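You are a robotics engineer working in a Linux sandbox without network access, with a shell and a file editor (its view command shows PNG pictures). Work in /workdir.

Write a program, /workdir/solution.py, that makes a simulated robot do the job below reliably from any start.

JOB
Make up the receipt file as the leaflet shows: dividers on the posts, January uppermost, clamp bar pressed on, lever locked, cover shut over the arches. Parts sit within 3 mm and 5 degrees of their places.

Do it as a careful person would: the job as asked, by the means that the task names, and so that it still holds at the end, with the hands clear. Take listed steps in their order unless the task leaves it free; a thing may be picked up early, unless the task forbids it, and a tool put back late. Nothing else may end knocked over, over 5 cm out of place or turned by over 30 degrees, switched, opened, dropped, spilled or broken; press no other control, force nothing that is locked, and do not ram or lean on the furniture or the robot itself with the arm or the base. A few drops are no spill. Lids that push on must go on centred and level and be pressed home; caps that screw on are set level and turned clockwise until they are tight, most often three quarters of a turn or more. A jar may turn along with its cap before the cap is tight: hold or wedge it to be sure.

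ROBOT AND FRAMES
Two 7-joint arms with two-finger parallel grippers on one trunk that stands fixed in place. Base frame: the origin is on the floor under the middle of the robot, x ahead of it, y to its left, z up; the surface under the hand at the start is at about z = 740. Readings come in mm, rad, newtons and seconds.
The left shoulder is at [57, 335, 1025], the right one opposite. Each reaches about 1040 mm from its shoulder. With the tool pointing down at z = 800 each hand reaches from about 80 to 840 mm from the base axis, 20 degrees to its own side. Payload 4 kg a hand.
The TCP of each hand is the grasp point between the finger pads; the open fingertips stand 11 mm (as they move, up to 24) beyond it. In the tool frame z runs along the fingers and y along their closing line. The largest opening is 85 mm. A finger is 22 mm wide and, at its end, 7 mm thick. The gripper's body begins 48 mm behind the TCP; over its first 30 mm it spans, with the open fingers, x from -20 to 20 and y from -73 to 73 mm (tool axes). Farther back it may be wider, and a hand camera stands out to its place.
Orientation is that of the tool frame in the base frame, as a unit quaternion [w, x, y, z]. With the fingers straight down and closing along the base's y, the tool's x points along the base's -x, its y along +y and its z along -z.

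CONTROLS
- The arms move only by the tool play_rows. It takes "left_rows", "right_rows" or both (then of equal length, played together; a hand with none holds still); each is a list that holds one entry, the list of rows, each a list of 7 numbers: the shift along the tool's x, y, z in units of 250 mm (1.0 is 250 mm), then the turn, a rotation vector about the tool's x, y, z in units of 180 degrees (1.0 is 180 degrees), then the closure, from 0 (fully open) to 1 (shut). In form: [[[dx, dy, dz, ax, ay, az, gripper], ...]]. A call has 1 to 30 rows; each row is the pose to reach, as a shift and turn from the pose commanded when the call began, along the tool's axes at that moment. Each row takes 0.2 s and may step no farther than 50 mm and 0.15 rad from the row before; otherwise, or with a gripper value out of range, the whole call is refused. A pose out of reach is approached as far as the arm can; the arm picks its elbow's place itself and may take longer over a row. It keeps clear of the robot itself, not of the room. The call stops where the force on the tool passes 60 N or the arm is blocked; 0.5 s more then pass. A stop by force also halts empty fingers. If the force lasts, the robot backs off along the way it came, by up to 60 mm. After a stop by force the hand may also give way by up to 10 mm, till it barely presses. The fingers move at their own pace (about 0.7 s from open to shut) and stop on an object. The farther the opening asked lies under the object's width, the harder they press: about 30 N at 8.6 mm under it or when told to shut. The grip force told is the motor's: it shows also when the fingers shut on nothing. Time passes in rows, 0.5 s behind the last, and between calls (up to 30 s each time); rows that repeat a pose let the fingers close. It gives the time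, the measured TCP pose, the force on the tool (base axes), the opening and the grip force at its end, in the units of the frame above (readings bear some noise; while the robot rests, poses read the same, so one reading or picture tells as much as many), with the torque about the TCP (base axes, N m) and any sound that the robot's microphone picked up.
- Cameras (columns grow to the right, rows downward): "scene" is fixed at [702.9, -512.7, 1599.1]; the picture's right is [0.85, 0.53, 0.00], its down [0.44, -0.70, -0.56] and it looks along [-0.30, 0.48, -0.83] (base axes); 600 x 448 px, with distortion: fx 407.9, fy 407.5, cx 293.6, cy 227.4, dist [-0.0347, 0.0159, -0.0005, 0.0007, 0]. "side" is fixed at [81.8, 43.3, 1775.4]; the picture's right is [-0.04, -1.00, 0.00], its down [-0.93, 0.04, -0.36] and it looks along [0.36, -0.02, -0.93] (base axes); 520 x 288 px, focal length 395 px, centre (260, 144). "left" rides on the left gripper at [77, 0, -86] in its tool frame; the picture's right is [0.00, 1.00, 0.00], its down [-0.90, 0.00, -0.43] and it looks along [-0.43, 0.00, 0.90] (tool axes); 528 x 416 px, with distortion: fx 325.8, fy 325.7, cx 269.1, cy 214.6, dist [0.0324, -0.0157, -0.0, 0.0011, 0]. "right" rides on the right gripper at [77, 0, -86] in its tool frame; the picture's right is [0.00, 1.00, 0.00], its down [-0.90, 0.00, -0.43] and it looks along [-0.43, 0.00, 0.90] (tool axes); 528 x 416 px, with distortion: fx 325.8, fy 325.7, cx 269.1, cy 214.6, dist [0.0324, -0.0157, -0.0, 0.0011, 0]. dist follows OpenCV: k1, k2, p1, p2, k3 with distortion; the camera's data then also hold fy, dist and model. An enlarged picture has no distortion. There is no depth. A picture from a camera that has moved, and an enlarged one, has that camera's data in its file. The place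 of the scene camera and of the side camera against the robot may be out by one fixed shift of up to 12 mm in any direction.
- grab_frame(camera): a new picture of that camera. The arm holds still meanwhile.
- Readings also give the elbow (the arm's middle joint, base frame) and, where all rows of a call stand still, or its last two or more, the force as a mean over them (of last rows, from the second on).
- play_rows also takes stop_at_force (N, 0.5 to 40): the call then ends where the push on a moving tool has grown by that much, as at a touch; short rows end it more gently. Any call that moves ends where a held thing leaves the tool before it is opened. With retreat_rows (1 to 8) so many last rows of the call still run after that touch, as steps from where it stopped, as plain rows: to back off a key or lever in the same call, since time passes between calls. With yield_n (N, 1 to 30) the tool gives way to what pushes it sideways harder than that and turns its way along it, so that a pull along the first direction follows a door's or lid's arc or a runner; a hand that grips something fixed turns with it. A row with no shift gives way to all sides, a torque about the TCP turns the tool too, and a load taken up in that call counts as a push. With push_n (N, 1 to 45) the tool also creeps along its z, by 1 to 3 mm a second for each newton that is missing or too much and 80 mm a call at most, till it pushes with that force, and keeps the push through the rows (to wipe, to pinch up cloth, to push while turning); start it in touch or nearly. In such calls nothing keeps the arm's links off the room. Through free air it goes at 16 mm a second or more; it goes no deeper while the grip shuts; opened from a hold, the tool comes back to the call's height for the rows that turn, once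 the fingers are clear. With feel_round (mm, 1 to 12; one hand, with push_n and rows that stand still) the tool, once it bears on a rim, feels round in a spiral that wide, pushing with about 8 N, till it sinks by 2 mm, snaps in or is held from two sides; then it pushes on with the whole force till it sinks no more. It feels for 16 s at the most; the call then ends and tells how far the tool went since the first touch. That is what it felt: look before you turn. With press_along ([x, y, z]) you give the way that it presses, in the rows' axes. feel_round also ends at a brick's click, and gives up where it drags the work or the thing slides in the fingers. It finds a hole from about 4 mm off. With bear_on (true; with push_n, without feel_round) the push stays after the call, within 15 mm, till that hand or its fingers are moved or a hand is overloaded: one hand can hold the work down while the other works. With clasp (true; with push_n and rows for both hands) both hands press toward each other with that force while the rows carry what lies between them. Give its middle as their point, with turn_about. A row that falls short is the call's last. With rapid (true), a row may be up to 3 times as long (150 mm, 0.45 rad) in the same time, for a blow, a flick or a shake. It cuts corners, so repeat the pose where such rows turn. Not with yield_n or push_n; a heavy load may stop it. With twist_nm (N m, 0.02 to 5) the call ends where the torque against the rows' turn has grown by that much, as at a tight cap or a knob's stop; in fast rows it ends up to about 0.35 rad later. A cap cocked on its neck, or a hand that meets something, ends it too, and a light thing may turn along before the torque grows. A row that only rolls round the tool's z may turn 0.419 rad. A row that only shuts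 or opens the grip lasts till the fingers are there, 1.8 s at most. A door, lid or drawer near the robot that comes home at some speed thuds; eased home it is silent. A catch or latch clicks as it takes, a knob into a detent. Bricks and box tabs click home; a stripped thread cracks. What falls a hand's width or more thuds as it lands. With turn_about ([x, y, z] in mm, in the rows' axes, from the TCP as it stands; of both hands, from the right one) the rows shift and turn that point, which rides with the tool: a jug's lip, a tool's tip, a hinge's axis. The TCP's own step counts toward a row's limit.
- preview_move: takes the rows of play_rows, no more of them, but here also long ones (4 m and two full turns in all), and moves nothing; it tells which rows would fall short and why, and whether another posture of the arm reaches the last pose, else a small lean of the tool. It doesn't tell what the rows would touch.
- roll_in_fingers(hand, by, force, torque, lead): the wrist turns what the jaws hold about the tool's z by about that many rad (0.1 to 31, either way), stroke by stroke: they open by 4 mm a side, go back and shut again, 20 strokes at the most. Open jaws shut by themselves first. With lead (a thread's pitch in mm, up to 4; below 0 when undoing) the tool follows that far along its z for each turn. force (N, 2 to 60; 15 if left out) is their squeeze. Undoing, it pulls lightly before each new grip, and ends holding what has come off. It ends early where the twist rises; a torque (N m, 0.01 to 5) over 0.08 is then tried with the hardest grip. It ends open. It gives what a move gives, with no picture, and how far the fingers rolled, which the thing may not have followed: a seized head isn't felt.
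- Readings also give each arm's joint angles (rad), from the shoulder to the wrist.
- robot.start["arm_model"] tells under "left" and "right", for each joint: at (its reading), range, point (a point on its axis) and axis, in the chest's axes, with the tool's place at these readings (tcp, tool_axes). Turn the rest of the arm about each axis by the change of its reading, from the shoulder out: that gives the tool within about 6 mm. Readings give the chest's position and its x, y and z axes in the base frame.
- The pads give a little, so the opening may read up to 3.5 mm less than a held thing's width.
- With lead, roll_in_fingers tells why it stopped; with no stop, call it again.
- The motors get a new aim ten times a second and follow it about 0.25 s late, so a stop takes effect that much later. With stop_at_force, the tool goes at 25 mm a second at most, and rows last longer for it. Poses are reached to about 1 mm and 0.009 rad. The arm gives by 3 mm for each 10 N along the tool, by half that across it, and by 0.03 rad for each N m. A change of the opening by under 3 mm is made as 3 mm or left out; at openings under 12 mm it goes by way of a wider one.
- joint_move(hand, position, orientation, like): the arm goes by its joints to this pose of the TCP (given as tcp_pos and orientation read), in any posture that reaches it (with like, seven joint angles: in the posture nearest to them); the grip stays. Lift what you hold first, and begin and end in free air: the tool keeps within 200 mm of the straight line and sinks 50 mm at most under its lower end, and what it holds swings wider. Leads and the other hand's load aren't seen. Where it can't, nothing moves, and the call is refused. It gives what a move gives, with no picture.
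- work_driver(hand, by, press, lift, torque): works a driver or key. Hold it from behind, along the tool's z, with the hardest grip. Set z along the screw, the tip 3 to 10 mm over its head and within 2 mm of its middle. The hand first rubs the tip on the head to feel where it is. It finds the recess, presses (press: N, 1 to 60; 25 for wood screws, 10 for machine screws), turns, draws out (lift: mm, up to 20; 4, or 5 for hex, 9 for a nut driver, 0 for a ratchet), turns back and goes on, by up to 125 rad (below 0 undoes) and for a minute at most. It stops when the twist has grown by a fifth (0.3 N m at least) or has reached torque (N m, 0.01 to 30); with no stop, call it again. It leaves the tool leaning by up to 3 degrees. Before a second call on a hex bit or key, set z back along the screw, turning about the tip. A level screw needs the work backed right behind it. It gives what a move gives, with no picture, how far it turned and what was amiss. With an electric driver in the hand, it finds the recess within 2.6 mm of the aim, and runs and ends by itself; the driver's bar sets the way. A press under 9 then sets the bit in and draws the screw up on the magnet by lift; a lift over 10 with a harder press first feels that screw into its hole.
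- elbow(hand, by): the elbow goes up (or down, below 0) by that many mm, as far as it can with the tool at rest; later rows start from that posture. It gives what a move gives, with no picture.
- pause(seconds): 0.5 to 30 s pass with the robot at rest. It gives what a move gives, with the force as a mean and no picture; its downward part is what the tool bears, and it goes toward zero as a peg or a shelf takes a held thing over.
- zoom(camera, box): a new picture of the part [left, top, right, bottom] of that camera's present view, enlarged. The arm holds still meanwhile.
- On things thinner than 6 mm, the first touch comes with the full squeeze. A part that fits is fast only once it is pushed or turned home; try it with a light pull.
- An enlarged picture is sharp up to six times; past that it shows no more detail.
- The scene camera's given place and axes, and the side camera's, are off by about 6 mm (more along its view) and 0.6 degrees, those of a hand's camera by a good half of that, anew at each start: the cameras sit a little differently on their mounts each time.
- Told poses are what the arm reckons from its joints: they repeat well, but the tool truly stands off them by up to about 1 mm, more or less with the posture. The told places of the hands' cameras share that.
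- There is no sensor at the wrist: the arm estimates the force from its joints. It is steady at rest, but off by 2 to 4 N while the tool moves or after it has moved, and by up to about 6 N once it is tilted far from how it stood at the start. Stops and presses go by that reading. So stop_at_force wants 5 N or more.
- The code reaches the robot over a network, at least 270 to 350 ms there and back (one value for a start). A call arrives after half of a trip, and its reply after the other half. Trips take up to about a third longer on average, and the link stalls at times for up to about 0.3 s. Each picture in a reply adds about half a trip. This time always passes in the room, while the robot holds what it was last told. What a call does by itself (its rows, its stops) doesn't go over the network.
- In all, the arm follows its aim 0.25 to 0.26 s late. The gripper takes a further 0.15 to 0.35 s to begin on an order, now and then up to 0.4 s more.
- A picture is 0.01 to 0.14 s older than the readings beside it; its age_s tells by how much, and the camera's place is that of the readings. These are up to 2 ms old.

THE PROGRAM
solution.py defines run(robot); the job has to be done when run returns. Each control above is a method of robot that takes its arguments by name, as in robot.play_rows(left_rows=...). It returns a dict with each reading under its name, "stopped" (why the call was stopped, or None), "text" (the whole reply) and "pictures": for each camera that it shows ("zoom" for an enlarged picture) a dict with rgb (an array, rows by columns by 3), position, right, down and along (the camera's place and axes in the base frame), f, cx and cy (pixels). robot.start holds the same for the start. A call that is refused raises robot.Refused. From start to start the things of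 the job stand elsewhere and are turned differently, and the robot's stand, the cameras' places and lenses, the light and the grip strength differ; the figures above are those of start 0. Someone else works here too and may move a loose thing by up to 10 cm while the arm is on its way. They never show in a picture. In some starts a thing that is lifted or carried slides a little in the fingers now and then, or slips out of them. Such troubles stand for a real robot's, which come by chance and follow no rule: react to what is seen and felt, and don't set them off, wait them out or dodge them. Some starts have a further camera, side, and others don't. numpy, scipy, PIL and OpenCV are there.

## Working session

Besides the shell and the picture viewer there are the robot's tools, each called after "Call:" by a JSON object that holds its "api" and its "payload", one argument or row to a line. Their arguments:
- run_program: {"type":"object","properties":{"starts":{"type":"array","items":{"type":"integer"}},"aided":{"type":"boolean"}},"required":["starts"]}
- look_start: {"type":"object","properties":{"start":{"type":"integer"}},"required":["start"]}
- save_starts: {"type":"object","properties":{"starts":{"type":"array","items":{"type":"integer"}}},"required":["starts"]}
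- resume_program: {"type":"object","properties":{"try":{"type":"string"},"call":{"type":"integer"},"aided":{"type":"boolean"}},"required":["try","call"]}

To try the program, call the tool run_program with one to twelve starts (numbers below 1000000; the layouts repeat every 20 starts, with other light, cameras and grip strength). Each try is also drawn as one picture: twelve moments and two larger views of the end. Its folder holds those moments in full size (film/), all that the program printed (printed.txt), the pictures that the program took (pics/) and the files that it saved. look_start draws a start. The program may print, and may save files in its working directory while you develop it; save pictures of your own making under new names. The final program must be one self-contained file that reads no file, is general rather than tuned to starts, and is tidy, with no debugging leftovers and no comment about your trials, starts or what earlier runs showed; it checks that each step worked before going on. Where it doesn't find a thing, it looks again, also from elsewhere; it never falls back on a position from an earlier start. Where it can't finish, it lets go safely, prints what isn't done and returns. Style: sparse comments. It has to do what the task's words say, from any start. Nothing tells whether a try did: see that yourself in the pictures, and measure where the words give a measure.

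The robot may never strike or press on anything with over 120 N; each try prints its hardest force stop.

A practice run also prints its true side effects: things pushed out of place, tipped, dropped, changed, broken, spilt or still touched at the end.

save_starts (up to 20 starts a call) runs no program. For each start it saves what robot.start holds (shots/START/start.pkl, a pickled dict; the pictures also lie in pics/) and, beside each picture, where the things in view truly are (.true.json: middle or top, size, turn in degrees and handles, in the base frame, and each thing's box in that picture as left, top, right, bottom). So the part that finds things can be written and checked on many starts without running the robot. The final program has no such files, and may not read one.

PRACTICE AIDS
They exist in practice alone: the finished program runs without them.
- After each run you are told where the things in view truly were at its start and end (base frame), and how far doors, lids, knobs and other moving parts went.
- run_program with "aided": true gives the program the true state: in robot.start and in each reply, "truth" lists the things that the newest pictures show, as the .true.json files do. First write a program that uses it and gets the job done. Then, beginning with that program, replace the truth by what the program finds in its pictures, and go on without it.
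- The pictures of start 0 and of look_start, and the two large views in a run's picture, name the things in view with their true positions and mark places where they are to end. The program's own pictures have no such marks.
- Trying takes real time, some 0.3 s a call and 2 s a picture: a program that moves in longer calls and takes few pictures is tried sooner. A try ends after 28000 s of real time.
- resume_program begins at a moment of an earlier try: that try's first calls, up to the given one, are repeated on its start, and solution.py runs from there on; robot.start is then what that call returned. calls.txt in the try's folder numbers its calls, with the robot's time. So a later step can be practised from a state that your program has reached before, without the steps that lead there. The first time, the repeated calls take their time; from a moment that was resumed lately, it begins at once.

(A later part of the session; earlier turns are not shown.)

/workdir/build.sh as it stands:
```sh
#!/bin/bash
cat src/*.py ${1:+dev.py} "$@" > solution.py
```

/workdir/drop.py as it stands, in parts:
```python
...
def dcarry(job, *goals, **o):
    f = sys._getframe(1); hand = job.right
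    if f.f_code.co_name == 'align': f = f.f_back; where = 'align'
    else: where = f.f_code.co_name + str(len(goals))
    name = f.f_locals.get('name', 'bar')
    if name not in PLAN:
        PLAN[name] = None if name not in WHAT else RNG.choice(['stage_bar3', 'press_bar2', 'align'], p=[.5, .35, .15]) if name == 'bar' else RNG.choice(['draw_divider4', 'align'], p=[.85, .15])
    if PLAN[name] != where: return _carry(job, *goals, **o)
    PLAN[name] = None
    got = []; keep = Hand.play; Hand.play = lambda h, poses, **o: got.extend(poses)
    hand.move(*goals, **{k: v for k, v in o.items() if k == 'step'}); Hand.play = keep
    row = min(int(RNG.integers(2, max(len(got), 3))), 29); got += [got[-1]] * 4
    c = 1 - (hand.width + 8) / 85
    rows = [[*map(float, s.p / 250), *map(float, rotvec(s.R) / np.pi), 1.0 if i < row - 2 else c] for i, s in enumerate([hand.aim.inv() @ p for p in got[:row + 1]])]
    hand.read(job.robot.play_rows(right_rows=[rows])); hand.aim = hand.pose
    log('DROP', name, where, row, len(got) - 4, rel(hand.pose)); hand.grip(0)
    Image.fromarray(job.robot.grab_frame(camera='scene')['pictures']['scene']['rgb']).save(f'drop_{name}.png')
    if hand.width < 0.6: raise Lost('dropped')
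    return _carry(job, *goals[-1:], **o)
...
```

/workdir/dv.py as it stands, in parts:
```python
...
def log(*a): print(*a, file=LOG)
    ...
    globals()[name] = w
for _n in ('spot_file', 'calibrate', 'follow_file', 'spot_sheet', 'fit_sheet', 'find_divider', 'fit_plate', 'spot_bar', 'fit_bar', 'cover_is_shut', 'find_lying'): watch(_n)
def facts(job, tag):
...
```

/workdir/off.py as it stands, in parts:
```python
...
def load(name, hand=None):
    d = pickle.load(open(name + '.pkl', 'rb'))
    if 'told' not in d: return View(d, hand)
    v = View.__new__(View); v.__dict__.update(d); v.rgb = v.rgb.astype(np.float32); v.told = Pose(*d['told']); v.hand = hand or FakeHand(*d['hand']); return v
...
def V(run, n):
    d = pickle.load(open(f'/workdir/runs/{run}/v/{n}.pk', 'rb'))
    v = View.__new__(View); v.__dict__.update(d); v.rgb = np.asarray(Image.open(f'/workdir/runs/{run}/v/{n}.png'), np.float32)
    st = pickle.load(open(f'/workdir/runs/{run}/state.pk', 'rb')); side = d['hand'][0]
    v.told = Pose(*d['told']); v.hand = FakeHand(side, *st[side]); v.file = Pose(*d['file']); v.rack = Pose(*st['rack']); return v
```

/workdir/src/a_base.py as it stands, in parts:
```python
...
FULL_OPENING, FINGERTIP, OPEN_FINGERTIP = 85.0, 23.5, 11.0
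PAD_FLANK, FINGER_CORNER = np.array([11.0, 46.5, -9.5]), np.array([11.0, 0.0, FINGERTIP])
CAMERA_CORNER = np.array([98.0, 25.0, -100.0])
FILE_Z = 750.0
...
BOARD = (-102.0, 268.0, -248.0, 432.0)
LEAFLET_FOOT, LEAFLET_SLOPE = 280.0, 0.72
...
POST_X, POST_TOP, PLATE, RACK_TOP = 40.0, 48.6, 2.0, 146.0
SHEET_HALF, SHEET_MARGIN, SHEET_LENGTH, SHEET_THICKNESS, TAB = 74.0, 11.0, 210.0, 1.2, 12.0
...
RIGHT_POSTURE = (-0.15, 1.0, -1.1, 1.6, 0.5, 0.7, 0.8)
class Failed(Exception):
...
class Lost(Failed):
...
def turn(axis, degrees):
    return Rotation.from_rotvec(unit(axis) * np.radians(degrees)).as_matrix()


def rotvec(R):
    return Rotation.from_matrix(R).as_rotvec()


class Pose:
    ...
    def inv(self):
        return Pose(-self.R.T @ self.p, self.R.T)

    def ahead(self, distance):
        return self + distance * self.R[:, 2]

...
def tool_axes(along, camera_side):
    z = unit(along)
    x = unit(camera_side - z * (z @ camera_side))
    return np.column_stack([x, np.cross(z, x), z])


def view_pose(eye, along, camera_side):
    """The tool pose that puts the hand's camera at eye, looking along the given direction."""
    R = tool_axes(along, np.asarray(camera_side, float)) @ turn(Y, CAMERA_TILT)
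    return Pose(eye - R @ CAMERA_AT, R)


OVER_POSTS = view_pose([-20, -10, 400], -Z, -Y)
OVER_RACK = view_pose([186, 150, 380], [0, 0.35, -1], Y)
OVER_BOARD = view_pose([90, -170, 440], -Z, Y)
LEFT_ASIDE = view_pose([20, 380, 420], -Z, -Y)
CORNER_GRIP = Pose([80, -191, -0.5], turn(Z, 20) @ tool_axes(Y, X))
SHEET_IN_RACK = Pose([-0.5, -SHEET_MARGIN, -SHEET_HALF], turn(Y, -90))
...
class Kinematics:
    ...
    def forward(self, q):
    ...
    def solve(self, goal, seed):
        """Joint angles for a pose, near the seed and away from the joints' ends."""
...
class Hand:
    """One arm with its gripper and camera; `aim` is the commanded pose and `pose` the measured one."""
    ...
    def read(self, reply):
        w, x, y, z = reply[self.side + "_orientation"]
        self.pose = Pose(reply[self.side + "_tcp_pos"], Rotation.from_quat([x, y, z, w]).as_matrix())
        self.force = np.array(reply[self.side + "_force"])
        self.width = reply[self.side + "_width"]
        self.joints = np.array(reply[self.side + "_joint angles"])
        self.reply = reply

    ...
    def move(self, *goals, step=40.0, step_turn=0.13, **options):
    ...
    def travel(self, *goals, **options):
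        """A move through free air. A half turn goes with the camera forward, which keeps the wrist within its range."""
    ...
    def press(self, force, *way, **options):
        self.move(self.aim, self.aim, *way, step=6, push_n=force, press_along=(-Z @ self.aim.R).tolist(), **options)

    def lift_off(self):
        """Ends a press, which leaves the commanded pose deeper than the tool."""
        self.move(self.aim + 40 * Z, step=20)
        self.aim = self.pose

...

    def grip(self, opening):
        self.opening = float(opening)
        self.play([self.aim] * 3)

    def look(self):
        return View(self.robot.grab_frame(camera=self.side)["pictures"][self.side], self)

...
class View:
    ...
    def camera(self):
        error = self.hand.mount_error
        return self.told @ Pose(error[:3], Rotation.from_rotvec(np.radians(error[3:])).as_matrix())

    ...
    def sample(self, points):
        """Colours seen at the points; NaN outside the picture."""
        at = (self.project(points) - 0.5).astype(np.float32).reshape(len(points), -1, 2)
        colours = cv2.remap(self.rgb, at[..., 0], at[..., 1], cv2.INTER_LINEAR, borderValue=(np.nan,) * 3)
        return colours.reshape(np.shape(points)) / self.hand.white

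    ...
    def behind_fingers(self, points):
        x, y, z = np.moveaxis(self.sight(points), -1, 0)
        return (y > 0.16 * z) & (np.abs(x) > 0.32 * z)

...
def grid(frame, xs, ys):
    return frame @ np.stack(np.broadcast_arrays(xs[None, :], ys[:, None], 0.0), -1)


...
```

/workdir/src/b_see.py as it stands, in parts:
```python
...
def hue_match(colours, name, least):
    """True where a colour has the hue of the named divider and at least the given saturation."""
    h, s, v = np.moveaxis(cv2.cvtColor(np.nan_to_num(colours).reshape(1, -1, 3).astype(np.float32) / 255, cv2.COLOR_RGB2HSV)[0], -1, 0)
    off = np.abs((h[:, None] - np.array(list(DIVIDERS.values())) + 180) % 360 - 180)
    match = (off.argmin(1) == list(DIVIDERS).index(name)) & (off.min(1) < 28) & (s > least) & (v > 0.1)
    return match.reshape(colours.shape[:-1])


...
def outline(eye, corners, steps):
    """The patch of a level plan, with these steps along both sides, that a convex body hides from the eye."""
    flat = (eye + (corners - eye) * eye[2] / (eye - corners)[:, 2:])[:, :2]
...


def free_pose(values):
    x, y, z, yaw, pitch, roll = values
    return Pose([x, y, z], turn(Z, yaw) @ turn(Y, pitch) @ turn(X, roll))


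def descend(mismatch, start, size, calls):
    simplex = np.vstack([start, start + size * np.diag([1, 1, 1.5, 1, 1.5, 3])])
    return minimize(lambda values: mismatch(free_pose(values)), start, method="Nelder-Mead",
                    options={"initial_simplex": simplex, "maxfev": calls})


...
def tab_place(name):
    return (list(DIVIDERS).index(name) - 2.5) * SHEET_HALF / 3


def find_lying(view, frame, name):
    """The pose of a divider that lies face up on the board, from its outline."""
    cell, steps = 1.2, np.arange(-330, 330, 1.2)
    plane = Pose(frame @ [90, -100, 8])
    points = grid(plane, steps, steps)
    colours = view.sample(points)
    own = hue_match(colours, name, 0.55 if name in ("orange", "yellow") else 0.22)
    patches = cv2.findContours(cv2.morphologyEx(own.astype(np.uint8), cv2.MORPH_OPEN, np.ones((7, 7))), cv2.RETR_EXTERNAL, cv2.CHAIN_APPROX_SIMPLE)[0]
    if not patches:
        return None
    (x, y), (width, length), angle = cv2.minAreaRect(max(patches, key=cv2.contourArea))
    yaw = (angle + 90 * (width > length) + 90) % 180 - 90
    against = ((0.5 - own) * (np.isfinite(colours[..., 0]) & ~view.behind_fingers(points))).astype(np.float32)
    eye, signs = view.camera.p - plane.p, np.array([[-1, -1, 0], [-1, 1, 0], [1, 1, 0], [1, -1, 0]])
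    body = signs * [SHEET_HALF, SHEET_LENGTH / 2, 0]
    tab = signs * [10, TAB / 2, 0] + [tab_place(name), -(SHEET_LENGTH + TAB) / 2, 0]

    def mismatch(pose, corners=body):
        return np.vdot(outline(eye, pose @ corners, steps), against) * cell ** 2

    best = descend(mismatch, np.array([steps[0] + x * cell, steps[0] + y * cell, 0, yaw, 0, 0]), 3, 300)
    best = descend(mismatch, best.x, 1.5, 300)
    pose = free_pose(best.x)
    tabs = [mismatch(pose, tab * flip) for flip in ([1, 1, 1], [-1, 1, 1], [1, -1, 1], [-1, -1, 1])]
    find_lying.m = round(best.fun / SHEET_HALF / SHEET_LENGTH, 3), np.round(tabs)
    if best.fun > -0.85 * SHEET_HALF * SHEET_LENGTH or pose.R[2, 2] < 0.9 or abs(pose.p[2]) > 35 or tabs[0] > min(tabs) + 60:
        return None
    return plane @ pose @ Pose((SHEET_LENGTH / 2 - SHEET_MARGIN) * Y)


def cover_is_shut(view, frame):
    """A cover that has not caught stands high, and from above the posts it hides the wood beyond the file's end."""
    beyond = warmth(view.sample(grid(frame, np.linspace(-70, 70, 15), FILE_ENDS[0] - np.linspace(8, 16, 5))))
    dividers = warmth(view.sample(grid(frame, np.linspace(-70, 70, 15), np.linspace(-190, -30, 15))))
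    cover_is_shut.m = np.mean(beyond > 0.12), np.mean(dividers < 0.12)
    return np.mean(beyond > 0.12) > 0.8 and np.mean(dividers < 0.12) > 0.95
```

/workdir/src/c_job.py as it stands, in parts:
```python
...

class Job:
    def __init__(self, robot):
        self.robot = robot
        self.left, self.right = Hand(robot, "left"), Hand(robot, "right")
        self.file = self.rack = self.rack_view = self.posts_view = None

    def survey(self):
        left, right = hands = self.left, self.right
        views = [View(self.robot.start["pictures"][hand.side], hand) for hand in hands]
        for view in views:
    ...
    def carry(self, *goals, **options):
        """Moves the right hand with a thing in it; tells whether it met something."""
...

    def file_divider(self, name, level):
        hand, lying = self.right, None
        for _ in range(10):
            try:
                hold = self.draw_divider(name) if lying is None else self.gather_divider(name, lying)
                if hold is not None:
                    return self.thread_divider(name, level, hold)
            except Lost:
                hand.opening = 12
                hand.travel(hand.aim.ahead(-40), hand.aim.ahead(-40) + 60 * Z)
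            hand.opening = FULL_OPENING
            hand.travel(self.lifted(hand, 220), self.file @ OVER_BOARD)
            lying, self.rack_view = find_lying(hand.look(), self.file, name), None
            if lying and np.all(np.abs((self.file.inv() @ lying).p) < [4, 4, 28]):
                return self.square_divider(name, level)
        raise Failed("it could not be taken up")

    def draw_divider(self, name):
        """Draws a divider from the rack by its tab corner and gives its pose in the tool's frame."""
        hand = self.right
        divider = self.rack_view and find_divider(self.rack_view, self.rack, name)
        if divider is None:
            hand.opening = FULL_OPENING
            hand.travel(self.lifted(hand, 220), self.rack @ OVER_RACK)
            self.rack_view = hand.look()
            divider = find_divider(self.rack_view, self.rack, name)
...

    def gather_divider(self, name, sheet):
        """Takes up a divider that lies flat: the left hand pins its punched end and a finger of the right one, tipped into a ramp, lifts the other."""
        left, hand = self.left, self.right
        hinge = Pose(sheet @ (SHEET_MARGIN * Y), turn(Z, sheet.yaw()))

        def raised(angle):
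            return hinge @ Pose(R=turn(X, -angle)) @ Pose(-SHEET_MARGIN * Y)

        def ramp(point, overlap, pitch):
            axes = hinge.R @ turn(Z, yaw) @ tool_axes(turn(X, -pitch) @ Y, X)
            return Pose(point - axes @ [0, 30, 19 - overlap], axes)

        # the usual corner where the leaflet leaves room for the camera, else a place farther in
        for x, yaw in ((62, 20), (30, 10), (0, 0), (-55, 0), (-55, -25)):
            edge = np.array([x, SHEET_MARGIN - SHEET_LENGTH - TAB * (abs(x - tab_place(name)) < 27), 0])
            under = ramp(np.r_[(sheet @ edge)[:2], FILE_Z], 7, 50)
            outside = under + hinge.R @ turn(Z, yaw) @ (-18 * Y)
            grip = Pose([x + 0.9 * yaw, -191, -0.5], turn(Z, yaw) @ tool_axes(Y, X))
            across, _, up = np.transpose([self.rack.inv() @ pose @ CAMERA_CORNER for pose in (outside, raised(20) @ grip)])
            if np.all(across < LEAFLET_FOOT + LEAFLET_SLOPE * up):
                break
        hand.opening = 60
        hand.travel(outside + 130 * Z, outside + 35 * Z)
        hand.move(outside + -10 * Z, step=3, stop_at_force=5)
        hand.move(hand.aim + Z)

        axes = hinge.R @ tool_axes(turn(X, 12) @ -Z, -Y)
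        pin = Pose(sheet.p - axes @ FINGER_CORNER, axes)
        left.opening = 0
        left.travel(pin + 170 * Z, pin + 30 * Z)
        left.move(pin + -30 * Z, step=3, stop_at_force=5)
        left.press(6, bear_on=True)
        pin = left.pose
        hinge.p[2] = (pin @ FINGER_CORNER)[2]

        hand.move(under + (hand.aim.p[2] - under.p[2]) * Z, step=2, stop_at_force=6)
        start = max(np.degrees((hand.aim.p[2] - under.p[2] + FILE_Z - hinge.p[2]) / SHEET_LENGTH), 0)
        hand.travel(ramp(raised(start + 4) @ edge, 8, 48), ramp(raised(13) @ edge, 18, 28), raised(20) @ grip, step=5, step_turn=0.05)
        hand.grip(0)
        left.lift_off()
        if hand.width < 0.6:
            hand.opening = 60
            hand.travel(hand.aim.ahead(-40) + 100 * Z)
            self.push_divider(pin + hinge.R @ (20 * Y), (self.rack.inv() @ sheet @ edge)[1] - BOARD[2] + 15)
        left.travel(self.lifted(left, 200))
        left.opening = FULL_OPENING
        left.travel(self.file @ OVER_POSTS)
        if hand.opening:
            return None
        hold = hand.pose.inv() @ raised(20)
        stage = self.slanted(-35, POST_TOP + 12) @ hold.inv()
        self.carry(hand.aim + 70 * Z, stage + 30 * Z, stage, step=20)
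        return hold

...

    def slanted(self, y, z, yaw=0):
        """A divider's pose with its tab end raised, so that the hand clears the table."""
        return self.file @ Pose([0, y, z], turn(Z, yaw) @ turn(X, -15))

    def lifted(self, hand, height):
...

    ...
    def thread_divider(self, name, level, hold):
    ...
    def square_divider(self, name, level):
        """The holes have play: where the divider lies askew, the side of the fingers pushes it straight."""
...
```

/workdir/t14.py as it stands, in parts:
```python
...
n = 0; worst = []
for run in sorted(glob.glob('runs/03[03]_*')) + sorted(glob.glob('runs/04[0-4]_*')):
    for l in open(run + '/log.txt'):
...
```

View /workdir/tmp/m.png

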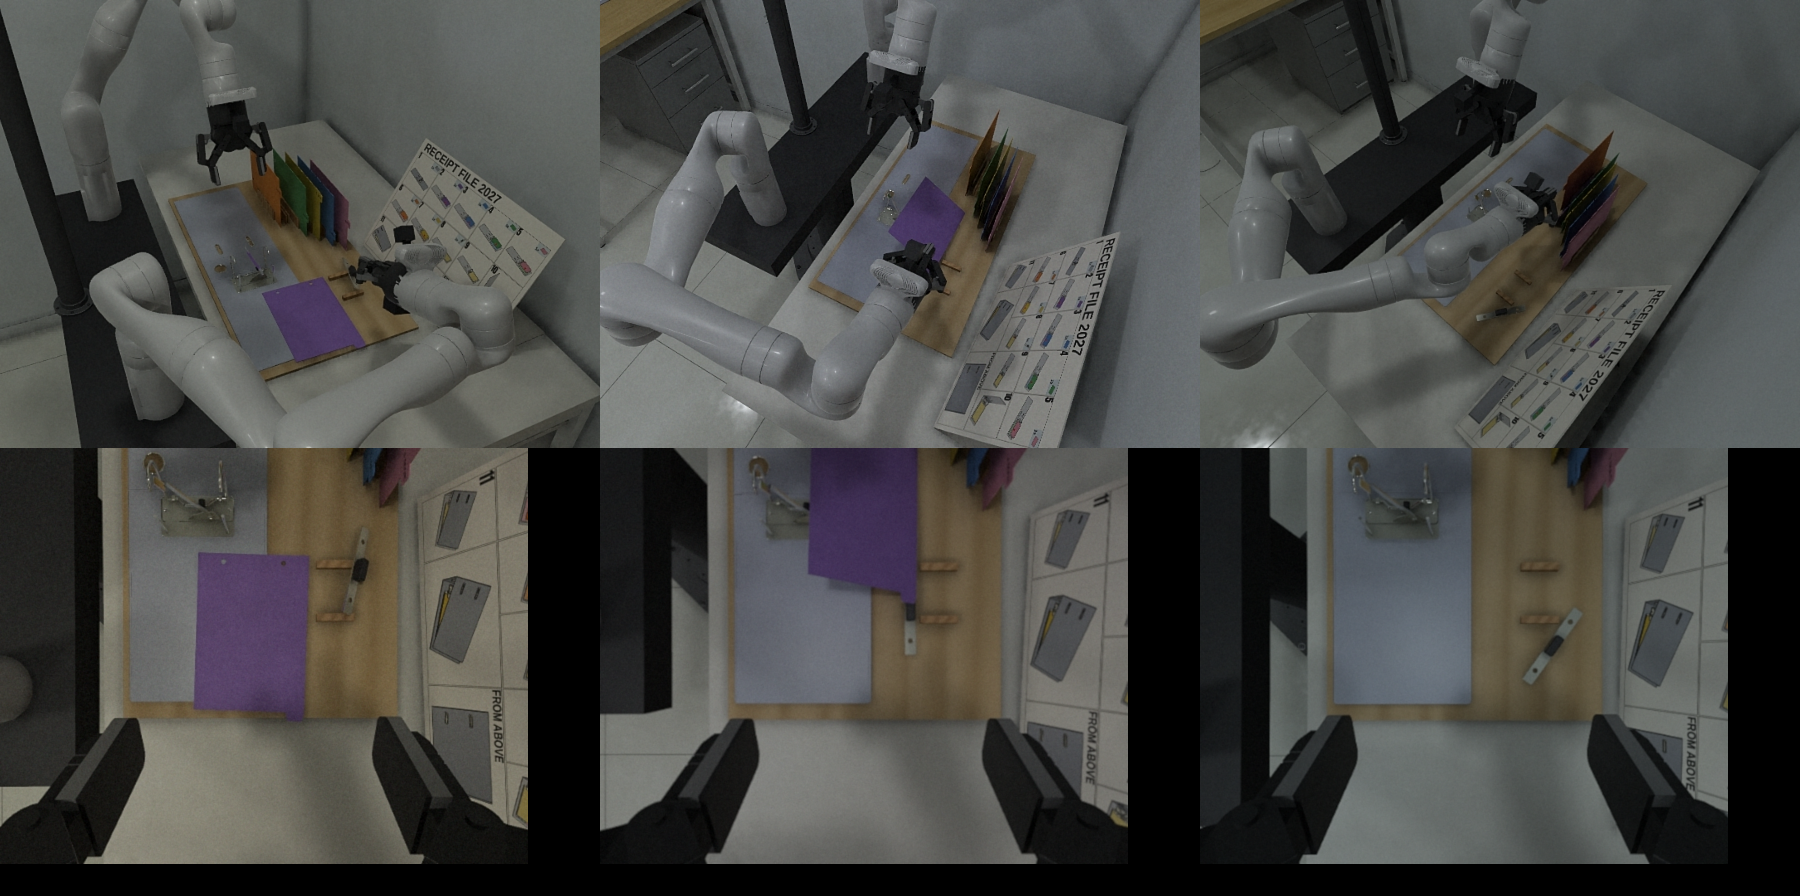

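```bash
cd /workdir && grep -h -B3 -A2 'left the tool' runs/028_start15/log.txt | cut -c1-230; echo; grep -H 'left the tool' runs/*/log.txt | cut -c1-200; python3 - <<'EOF'
import pickle
st = pickle.load(open('/workdir/shots/0/start.pkl','rb'))
print(st['arm_model']['right']['range'])
EOF
cat t8.py | head -30
```

```text
133.0 r draw_divider:754 [172.6, 131.1, 152.0] d [-0.6, 1.0, -0.5] F [-1.7, 0.1, 1.2] w 11.8   
135.2 r draw_divider:756 [172.6, 131.1, 152.0] d [-0.2, 0.8, -0.3] F [-0.7, 0.3, 1.3] w 1.1   
136.8 r draw_divider:762 [172.6, 131.1, 192.0] d [-0.1, 0.2, -0.7] F [-2.8, 1.5, 0.5] w 1.1   
142.3 r draw_divider:765 [79.7, -218.9, 109.5] d [-0.3, 1.6, -1.6] F [-3.1, 3.6, 1.6] w 0.0 STOP stopped in row 25 (right hand): the held thing left the tool; the commanded pose is now the measured one 
143.7 r draw_divider:765 [79.4, -217.2, 107.9] d [0.1, 0.0, 0.0] F [-2.5, 3.0, 1.8] w 0.0   
145.3 r file_divider:730 [79.4, -217.2, 187.9] d [-0.2, 0.2, 0.2] F [-3.0, 1.3, 0.8] w 11.8   

runs/027_start4/log.txt:296.2 r take_bar:893 [173.0, -167.4, 30.6] d [-0.7, 0.1, 0.1] F [0.3, 0.4, -1.1] w 0.0 STOP stopped in row 3 (right hand): the held thing left the tool; the commanded pose is n
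runs/028_start15/log.txt:142.3 r draw_divider:765 [79.7, -218.9, 109.5] d [-0.3, 1.6, -1.6] F [-3.1, 3.6, 1.6] w 0.0 STOP stopped in row 25 (right hand): the held thing left the tool; the commanded po
runs/030_start47/log.txt:230.3 r draw_divider:762 [194.8, 102.9, 192.0] d [0.8, -0.8, -0.8] F [-2.5, -1.4, -0.5] w 0.0 STOP stopped in row 4 (right hand): the held thing left the tool; the commanded p
runs/030_start48/log.txt:145.7 r draw_divider:762 [240.4, 40.6, 192.0] d [0.4, 0.2, 0.3] F [-3.0, -2.4, -0.9] w 0.0 STOP stopped in row 4 (right hand): the held thing left the tool; the commanded pose
runs/033_start74/log.txt:111.9 r draw_divider:765 [173.2, 131.0, 192.0] d [0.1, -0.3, -0.1] F [-2.4, -2.6, 2.4] w 0.0 STOP stopped in row 4 (right hand): the held thing left the tool; the commanded po
runs/033_start76/log.txt:194.3 r draw_divider:765 [127.9, 191.5, 192.0] d [-0.2, -0.0, 0.2] F [-2.0, 0.4, -1.1] w 0.0 STOP stopped in row 4 (right hand): the held thing left the tool; the commanded po
[[-3.05433, 3.05433], [-2.19911, 2.19911], [-3.05433, 3.05433], [0.03491, 2.53073], [-3.05433, 3.05433], [-2.04204, 2.04204], [-3.05433, 3.05433]]
from off import *
st=pickle.load(open('shots/6/start.pkl','rb'))
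K=Kinematics(st,'right')
def chk(goal,seed=RIGHT_POSTURE):
    q=K.solve(goal,seed); t=K.forward(q)[0]
    m=np.minimum(q-K.limits[:,0],K.limits[:,1]-q)
    return f'err {np.linalg.norm(t.p-goal.p):.0f} q4 {q[3]:.2f} m {m.min():.2f}@{m.argmin()+1}'
if __name__=='__main__':
  for fx,fy in ((332,-222),(332,-122),(332,-22)):
    F=Pose([fx,fy,750]); print(fx,fy)
    for lean in (0,20,30):
        A=turn(Y,lean)@tool_axes(-Z,X)
        print('  ',lean,*[chk(F@Pose([-83,-114,z]-A@[11,0,23.5],A)) for z in (0,60)],sep=' | ')
    print('   bar', chk(F@Pose([0,-100,37],tool_axes(-Z,-Y))), chk(F@Pose([0,-100,170],tool_axes(-Z,-Y))))
```

```bash
cd /workdir && cat > t15.py <<'EOF'
import re, glob
from off import *
from collections import defaultdict
D = defaultdict(list)
def hsv(c): return cv2.cvtColor(np.nan_to_num(c).reshape(1, -1, 3).astype(np.float32) / 255, cv2.COLOR_RGB2HSV)[0]
for run in sorted(glob.glob('runs/03[03]_*')):
    L = open(run + '/log.txt').read().split('\n')
    for i, l in enumerate(L):
        m = re.match(r'\s+fit_sheet v \[(\d+)\] (\w+) \[0.0, 0.0, ', l.replace('-0.0', '0.0'))
        if not m: continue
        v = V(run[5:], int(m[1]) - 1)
        a = hsv(v.sample(grid(v.file + 5 * Z, np.linspace(-60, 60, 20), np.linspace(-180, -30, 20))))
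        D[m[2]].append(np.r_[np.percentile(a[:, 0], [2, 98]), np.percentile(a[:, 1], [2, 98])])
        if m[2] == 'purple':
            for k, xs, ys in (('cover', np.linspace(-80, 80, 20), np.linspace(70, 120, 20)), ('wood', np.linspace(100, 260, 20), np.linspace(-240, -170, 20))):
                a = hsv(v.sample(grid(v.file, xs, ys))); D[k].append(np.r_[np.percentile(a[:, 0], [10, 90]), np.percentile(a[:, 1], [10, 90])])
for k, a in D.items(): a = np.array(a); print(k, len(a), 'hue', a[:, 0].min().round(), a[:, 1].max().round(), 'sat', a[:, 2].min().round(2), a[:, 3].max().round(2), 'median', np.median(a, 0).round(2))
EOF
python3 t15.py
```

```text
purple 18 hue 262.0 273.0 sat 0.36 0.44 median [264.   268.68   0.38   0.42]
cover 18 hue 202.0 255.0 sat 0.05 0.12 median [215.06 239.81   0.07   0.1 ]
wood 18 hue 32.0 40.0 sat 0.34 0.44 median [33.84 37.08  0.36  0.41]
blue 19 hue 0.0 218.0 sat 0.0 0.59 median [213.7  216.57   0.53   0.57]
green 18 hue 120.0 133.0 sat 0.35 0.44 median [125.07 130.28   0.37   0.41]
pink 18 hue 337.0 348.0 sat 0.31 0.37 median [339.46 344.16   0.32   0.35]
orange 18 hue 24.0 28.0 sat 0.67 0.74 median [24.94 27.16  0.68  0.72]
yellow 18 hue 45.0 50.0 sat 0.64 0.71 median [46.23 48.37  0.65  0.69]
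```

```bash
cd /workdir && python3 - <<'EOF'
s = open('src/b_see.py').read()
old = s[s.index('def find_lying'):s.index('def cover_is_shut')]
new = '''def colour_plan(view, points, name):
    """1 where a point shows the named divider's colour, -1 where it shows another and 0 where it is not seen."""
    colours = view.sample(points)
    own = hue_match(colours, name, 0.55 if name in ("orange", "yellow") else 0.22)
    return ((2 * own - 1) * (np.isfinite(colours[..., 0]) & ~view.behind_fingers(points))).astype(np.float32)


def find_fallen(views, frame, name):
    """The pose of a divider that lies or leans on the board, from its outline; the tab tells which way round it is."""
    cell, steps = 1.2, np.arange(-350, 350, 1.2)
    plane = Pose(frame @ [90, -60, 8], frame.R)
    plans = [(plane.inv() @ view.camera.p, colour_plan(view, grid(plane, steps, steps), name)) for view in views]
    own = cv2.morphologyEx((sum(plan for _, plan in plans) > 0).astype(np.uint8), cv2.MORPH_OPEN, np.ones((7, 7)))
    patch = max(cv2.findContours(own, cv2.RETR_EXTERNAL, cv2.CHAIN_APPROX_SIMPLE)[0], key=cv2.contourArea, default=None)
    if patch is None or cv2.contourArea(patch) * cell ** 2 < 0.3 * SHEET_HALF * SHEET_LENGTH:
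        return None
    (x, y), (width, length), angle = cv2.minAreaRect(patch)
    yaw = angle + 90 * (width > length)
    signs = np.array([[-1, -1, 0], [-1, 1, 0], [1, 1, 0], [1, -1, 0]])
    body = signs * [SHEET_HALF, SHEET_LENGTH / 2, 0]
    tab = signs * [10, TAB / 2, 0] + [tab_place(name), -(SHEET_LENGTH + TAB) / 2, 0]

    def mismatch(pose, corners=body):
        return -sum(np.vdot(outline(eye, pose @ corners, steps), plan) for eye, plan in plans)

    tries = [descend(mismatch, np.array([steps[0] + x * cell, steps[0] + y * cell, abs(roll), yaw, 0, roll]), 4, 200) for roll in (-30, 0, 30)]
    best = descend(mismatch, min(tries, key=lambda result: result.fun).x, 2, 300)
    ways = [free_pose(best.x) @ Pose(R=np.diag([a, b, a * b])) for a in (-1, 1) for b in (-1, 1)]
    pose = min(ways, key=lambda way: mismatch(way, tab))
    seen = sum(np.vdot(outline(eye, pose @ body, steps), np.abs(plan)) for eye, plan in plans)
    find_fallen.m = round(-best.fun / seen, 3), np.round([mismatch(way, tab) for way in ways]), (pose @ body)[:, 2].round()
    if -best.fun < 0.9 * seen or abs(pose.R[2, 2]) < 0.55 or not -35 < (pose @ body)[:, 2].min() < 25:
        return None
    return plane @ pose @ Pose((SHEET_LENGTH / 2 - SHEET_MARGIN) * Y)


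'''
s = s.replace(old, new)
open('src/b_see.py', 'w').write(s)
print(s[s.index('def free_pose'):s.index('def descend')])
EOF
```

```text
def free_pose(values):
    x, y, z, yaw, pitch, roll = values
    return Pose([x, y, z], turn(Z, yaw) @ turn(Y, pitch) @ turn(X, roll))
```

```bash
cd /workdir && python3 - <<'EOF'
s = open('src/b_see.py').read()
s = s.replace("abs(roll), yaw, 0, roll]), 4, 200) for roll in (-30, 0, 30)]", "abs(lean), yaw, lean, 0]), 4, 200) for lean in (-30, 0, 30)]")
s = s.replace("-best.fun < 0.9 * seen", "-best.fun < 0.8 * seen")
open('src/b_see.py', 'w').write(s)

s = open('src/a_base.py').read()
s = s.replace("OVER_BOARD = view_pose([90, -170, 440], -Z, Y)\n", "OVER_BOARD = view_pose([70, -170, 440], -Z, Y), view_pose([190, -40, 440], -Z, Y)\n")
s = s.replace('''    def grip(self, opening):
''', '''    def reaches(self, goal):
        tool = self.kinematics.forward(self.kinematics.solve(goal, self.joints))[0]
        return np.linalg.norm(tool.p - goal.p) < 3 and np.linalg.norm(rotvec(tool.R.T @ goal.R)) < 0.02

    def grip(self, opening):
''')
open('src/a_base.py', 'w').write(s)

s = open('src/c_job.py').read()
a = s.index('    def file_divider'); b = s.index('    def draw_divider')
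s = s[:a] + '''    def file_divider(self, name, level):
        hand, fallen = self.right, None
        for _ in range(7):
            try:
                hold = self.draw_divider(name) if fallen is None else self.gather_divider(name, fallen)
                if hold is not None:
                    return self.thread_divider(name, level, hold)
            except Lost:
                hand.opening = 12
                hand.travel(hand.aim.ahead(-40), hand.aim.ahead(-40) + 60 * Z)
            hand.opening, views = FULL_OPENING, []
            for lookout in OVER_BOARD:
                hand.travel(self.lifted(hand, 220), self.file @ lookout)
                views.append(hand.look())
            fallen, self.rack_view = find_fallen(views, self.file, name), None
            if fallen and fallen.R[2, 2] > 0.9 and np.all(np.abs((self.file.inv() @ fallen).p) < [4, 4, 28]):
                return self.square_divider(name, level)
        raise Failed("it could not be taken up")

''' + s[b:]
a = s.index('    def gather_divider'); b = s.index('    def slanted')
new = '''    def gather_divider(self, name, sheet):
        """Takes up a fallen divider by its tab end, face upward, and gives its pose in the tool's frame."""
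        hand, fallen = self.right, Fallen(sheet, name)
        # the usual corner where the leaflet leaves room for the camera, else a place farther in
        for x, yaw in ((62, 20), (30, 10), (0, 20), (0, 0), (-55, 0), (-55, -25)):
            fallen.take_at(x, yaw)
            poses = [fallen.pinch] if fallen.high else [fallen.beside, fallen.raised(20) @ fallen.grip]
            across, _, height = np.transpose([self.rack.inv() @ pose @ CAMERA_CORNER for pose in poses])
            if np.all(across < LEAFLET_FOOT + LEAFLET_SLOPE * height) and all(map(hand.reaches, poses + [self.slanted(-20, 30) @ fallen.grip])):
                break
        else:
            raise Failed("it lies where the hand cannot take it")
        if fallen.high:
            hand.opening = 30
            hand.travel(fallen.pinch.ahead(-55) + 100 * Z, fallen.pinch.ahead(-55) + 15 * Z)
            if not hand.move(fallen.pinch.ahead(-55), fallen.pinch, step=6, stop_at_force=6):
                hand.grip(0)
        else:
            self.scoop_divider(fallen)
        if not 0.6 < hand.width < 8:
            raise Lost("the fingers missed it")
        upright = [self.rack @ Pose([130, -27, 240]) @ SHEET_IN_RACK @ fallen.grip] if fallen.up < 0 else []
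        stage = self.slanted(-35, POST_TOP + 12) @ fallen.grip
        self.carry(hand.aim + 150 * Z, *upright, stage + 60 * Z, stage, step=25)
        return fallen.grip.inv()

    def scoop_divider(self, fallen):
        """The left hand pins the punched end, and a finger of the right one, tipped into a ramp, lifts the tab end."""
        left, hand = self.left, self.right
        hand.opening = 60
        hand.travel(fallen.beside + 150 * Z, fallen.beside + 45 * Z)
        hand.move(fallen.beside, step=3, stop_at_force=5)
        hand.move(hand.aim + Z)
        axes = fallen.hinge.R @ tool_axes(turn(X, 12) @ -Z, -Y)
        pin = Pose(fallen.sheet.p - axes @ FINGER_CORNER, axes)
        left.opening = 0
        left.travel(pin + 170 * Z, pin + 25 * Z)
        left.move(pin + -30 * Z, step=3, stop_at_force=5)
        left.press(6, bear_on=True)
        pin = left.pose
        fallen.hinge.p[2] = (pin @ FINGER_CORNER)[2]
        foot = fallen.foot + (hand.aim.p[2] - fallen.beside.p[2]) * Z
        hand.move(fallen.ramp(foot, 7, 50), step=2, stop_at_force=6)
        tilt = max(20, np.degrees((foot - fallen.hinge.p)[2] / SHEET_LENGTH) + 14)
        hand.travel(fallen.ramp(foot + 12 * Z, 8, 48), fallen.ramp(fallen.raised(tilt - 7) @ fallen.edge, 18, tilt + 8),
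                    fallen.raised(tilt) @ fallen.grip, step=5, step_turn=0.05)
        hand.grip(0)
        left.lift_off()
        if hand.width < 0.6:
            # no gap under it: it is pushed until its tab end juts out over the end of the board
            hand.travel(hand.aim.ahead(-60) + 60 * Z)
            behind = pin + fallen.hinge.R @ (20 * Y)
            way = np.clip((self.rack.inv() @ foot)[1] - BOARD[2] + 25, 20, 80)
            left.travel(behind + 25 * Z)
            left.move(behind + -5 * Z, step=2, stop_at_force=5)
            left.move(left.aim + self.rack.R @ (-way * Y), step=4, stop_at_force=10)
        left.travel(self.lifted(left, 200))
        left.opening = FULL_OPENING
        left.travel(self.file @ OVER_POSTS)

'''
s = s[:a] + new + s[b:]
s = s.replace('''class Job:
''', '''class Fallen:
    """The tool's poses for taking up a divider that lies or leans on the board, face up or down."""

    def __init__(self, sheet, name):
        self.sheet, self.tab, self.up = sheet, tab_place(name), np.sign(sheet.R[2, 2])
        self.face = np.diag([self.up, 1, self.up])
        self.hinge = Pose(sheet @ (SHEET_MARGIN * Y), turn(Z, (sheet @ Pose(R=self.face)).yaw()))

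    def take_at(self, x, yaw):
        self.yaw = yaw
        self.edge = np.array([x, SHEET_MARGIN - SHEET_LENGTH - TAB * (abs(x - self.tab) < 27), 0])
        self.grip = Pose([x + 0.9 * yaw, *CORNER_GRIP.p[1:]], turn(Z, yaw) @ tool_axes(Y, X))
        self.pinch = self.sheet @ self.grip @ Pose(R=turn(X, -10 * self.up))
        self.foot = self.sheet @ self.edge - 12 * Z
        self.high = self.foot[2] > FILE_Z + 40
        self.beside = self.ramp(self.foot - self.hinge.R @ self.face @ turn(Z, yaw) @ (18 * Y), 7, 50)

    def raised(self, angle):
        return self.hinge @ Pose(R=turn(X, -angle)) @ Pose(-SHEET_MARGIN * Y, self.face)

    def ramp(self, point, overlap, pitch):
        """The lower pad of fingers that are 60 mm apart lies at the point, with its tip so far beyond."""
        axes = self.hinge.R @ self.face @ turn(Z, self.yaw) @ tool_axes(turn(X, -pitch * self.up) @ Y, X)
        return Pose(point - axes @ [0, 30 * self.up, 19 - overlap], axes)


class Job:
''')
open('src/c_job.py', 'w').write(s)
s = open('dv.py').read().replace("'find_lying'", "'find_fallen'"); open('dv.py', 'w').write(s)
EOF
cat > t16.py <<'EOF'
from off import *
import time
for run, n, name in (('046_start8', 9, 'purple'), ('046_start6', 9, 'purple'), ('046_start1', 9, 'purple'), ('041_start60', 1, 'green'), ('042_start60', 1, 'green'), ('043_start60', 1, 'green'), ('044_start60', 1, 'green')):
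    v = V(run, n); t = time.time(); find_fallen.m = None
    r = find_fallen([v], v.file, name)
    print(run, r and ((v.file.inv() @ r).p.round(1), (v.file.inv() @ r).R[:, 1].round(2), r.R[:, 2].round(2)), find_fallen.m, round(time.time() - t, 1))
    if r is None: continue
    K = Kinematics(pickle.load(open('shots/0/start.pkl', 'rb')), 'right')
    h = Hand.__new__(Hand); h.kinematics = K; h.joints = K.solve(v.file @ OVER_BOARD[1], RIGHT_POSTURE)
    f = Fallen(r, name)
    for x, yaw in ((62, 20), (30, 10), (0, 20), (0, 0), (-55, 0), (-55, -25)):
        f.take_at(x, yaw)
        poses = [f.pinch] if f.high else [f.beside, f.raised(20) @ f.grip]
        a, _, z = np.transpose([v.rack.inv() @ p @ CAMERA_CORNER for p in poses])
        print('   ', x, yaw, f.high, (a - LEAFLET_FOOT - LEAFLET_SLOPE * z).round(), [bool(h.reaches(p)) for p in poses + [v.file @ Pose([0, -20, 30], turn(X, -15)) @ f.grip]], K.solve(poses[0], h.joints).round(1))
EOF
python3 t16.py
```

```text
046_start8 (array([ 73.8, -40. ,  -3.2]), array([0.03, 1.  , 0.01]), array([-0.  ,  0.01, -1.  ])) (np.float64(0.987), array([ 149.,  137., -180.,  150.], dtype=float32), array([-14., -11., -11., -14.])) 0.2
    62 20 False [-458. -500.] [True, True, True] [-1.6  1.4 -1.3  2.3  1.2  0.7  2.3]
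    30 10 False [-423. -452.] [True, True, True] [-1.5  1.5 -1.4  2.2  1.1  0.9  2.5]
    0 20 False [-396. -438.] [True, True, True] [-1.5  1.5 -1.3  2.2  1.2  0.7  2.3]
    0 0 False [-387. -402.] [True, True, True] [-1.4  1.6 -1.5  2.   1.   1.1  2.7]
    -55 0 False [-332. -347.] [True, True, True] [-1.3  1.6 -1.5  1.8  1.   1.2  2.7]
    -55 -25 False [-304. -282.] [True, True, True] [-1.1  1.8 -1.7  1.5  1.1  1.6  3. ]
046_start6 (array([ 89.2, 120.7,  27.6]), array([ 0.01,  1.  , -0.08]), array([-0.5 , -0.07, -0.87])) (np.float64(0.989), array([ 229.,   -0., -156.,   -0.], dtype=float32), array([ -0., -18.,  55.,  73.])) 0.2
    62 20 True [-484.] [True, True] [-1.5  1.7 -1.4  2.1  0.7  0.7  2.3]
    30 10 True [-421.] [True, True] [-1.4  1.8 -1.4  1.8  0.6  1.   2.5]
    0 20 False [-412. -450.] [True, True, True] [-1.2  1.3 -1.4  2.1  1.1  0.6  2.1]
    0 0 False [-404. -416.] [True, True, True] [-1.1  1.5 -1.5  1.9  1.   1.   2.5]
    -55 0 False [-338. -361.] [True, True, True] [-1.1  1.5 -1.5  1.7  1.   1.1  2.6]
    -55 -25 False [-311. -296.] [True, True, True] [-0.9  1.7 -1.7  1.4  1.   1.5  3. ]
046_start1 None None 0.1
041_start60 (array([147.6,  50.2,  -1.6]), array([-0.49,  0.87, -0.06]), array([0.04, 0.09, 1.  ])) (np.float64(0.991), array([ 141.,  154.,  144., -177.], dtype=float32), array([  7.,  -5., -16.,  -4.])) 0.2
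    62 20 False [ 90. 121.] [False, False, True] [ 0.3  1.8 -0.8  0.1  0.3  2.   0.8]
    30 10 False [62. 79.] [True, False, True] [-0.   1.5 -0.8  0.3  0.2  1.7  0.5]
    0 20 False [38. 67.] [True, False, True] [-0.   1.5 -0.8  0.3  0.3  1.9  0.6]
    0 0 False [36. 35.] [True, True, True] [-0.2  1.4 -0.8  0.8  0.1  1.4  0.4]
    -55 0 False [-20. -13.] [True, True, True] [-0.3  1.2 -0.8  1.1  0.1  1.2  0.4]
    -55 -25 False [-43. -70.] [True, True, False] [-0.5  1.1 -0.7  1.5 -0.1  0.8  0.2]
042_start60 (array([184. , -75.2,  12.5]), array([0.19, 0.98, 0.1 ]), array([ 0.02, -0.11,  0.99])) (np.float64(0.989), array([-161.,  155.,  133.,  158.], dtype=float32), array([-12.,   9.,   2., -19.])) 0.2
    62 20 False [-11.   3.] [True, True, True] [-0.6  1.2 -0.7  1.3  0.   1.   0.4]
    30 10 False [-57. -58.] [True, True, True] [-0.7  1.1 -0.7  1.6 -0.1  0.8  0.3]
    0 20 False [-75. -58.] [True, True, True] [-0.7  1.1 -0.7  1.5  0.   0.9  0.4]
    0 0 False [-106. -120.] [True, True, True] [-0.8  1.1 -0.7  1.8 -0.2  0.6  0.3]
    -55 0 False [-160. -174.] [True, True, True] [-0.9  1.  -0.7  2.  -0.2  0.4  0.4]
    -55 -25 False [-211. -260.] [True, True, False] [-1.   1.1 -0.9  2.3 -0.3 -0.1  0.2]
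043_start60 (array([ 71.7, -58.7,   8.1]), array([0.11, 0.99, 0.06]), array([-0.07, -0.05,  1.  ])) (np.float64(0.988), array([-170.,  162.,  144.,  146.], dtype=float32), array([-16.,  -4.,   5.,  -7.])) 0.2
    62 20 False [-109.  -86.] [True, True, True] [-0.7  1.1 -0.7  1.6  0.   0.9  0.4]
    30 10 False [-152. -146.] [True, True, True] [-0.8  1.  -0.7  1.9 -0.1  0.6  0.4]
    0 20 False [-169. -147.] [True, True, True] [-0.8  1.1 -0.7  1.9  0.   0.8  0.5]
    0 0 False [-197. -207.] [True, True, True] [-0.9  1.  -0.7  2.1 -0.1  0.4  0.4]
    -55 0 False [-248. -262.] [True, True, True] [-1.   1.  -0.7  2.2 -0.1  0.3  0.5]
    -55 -25 False [-297. -347.] [False, False, False] [-1.1  1.1 -0.9  2.5 -0.2 -0.3  0.2]
044_start60 None None 0.1
```

```bash
cd /workdir; sed -i 's/RNG.integers(2, max(len(got), 3))/RNG.integers(min(5, len(got) - 2), len(got))/' drop.py && ./build.sh dv.py drop.py
```

```text
(no output)
```

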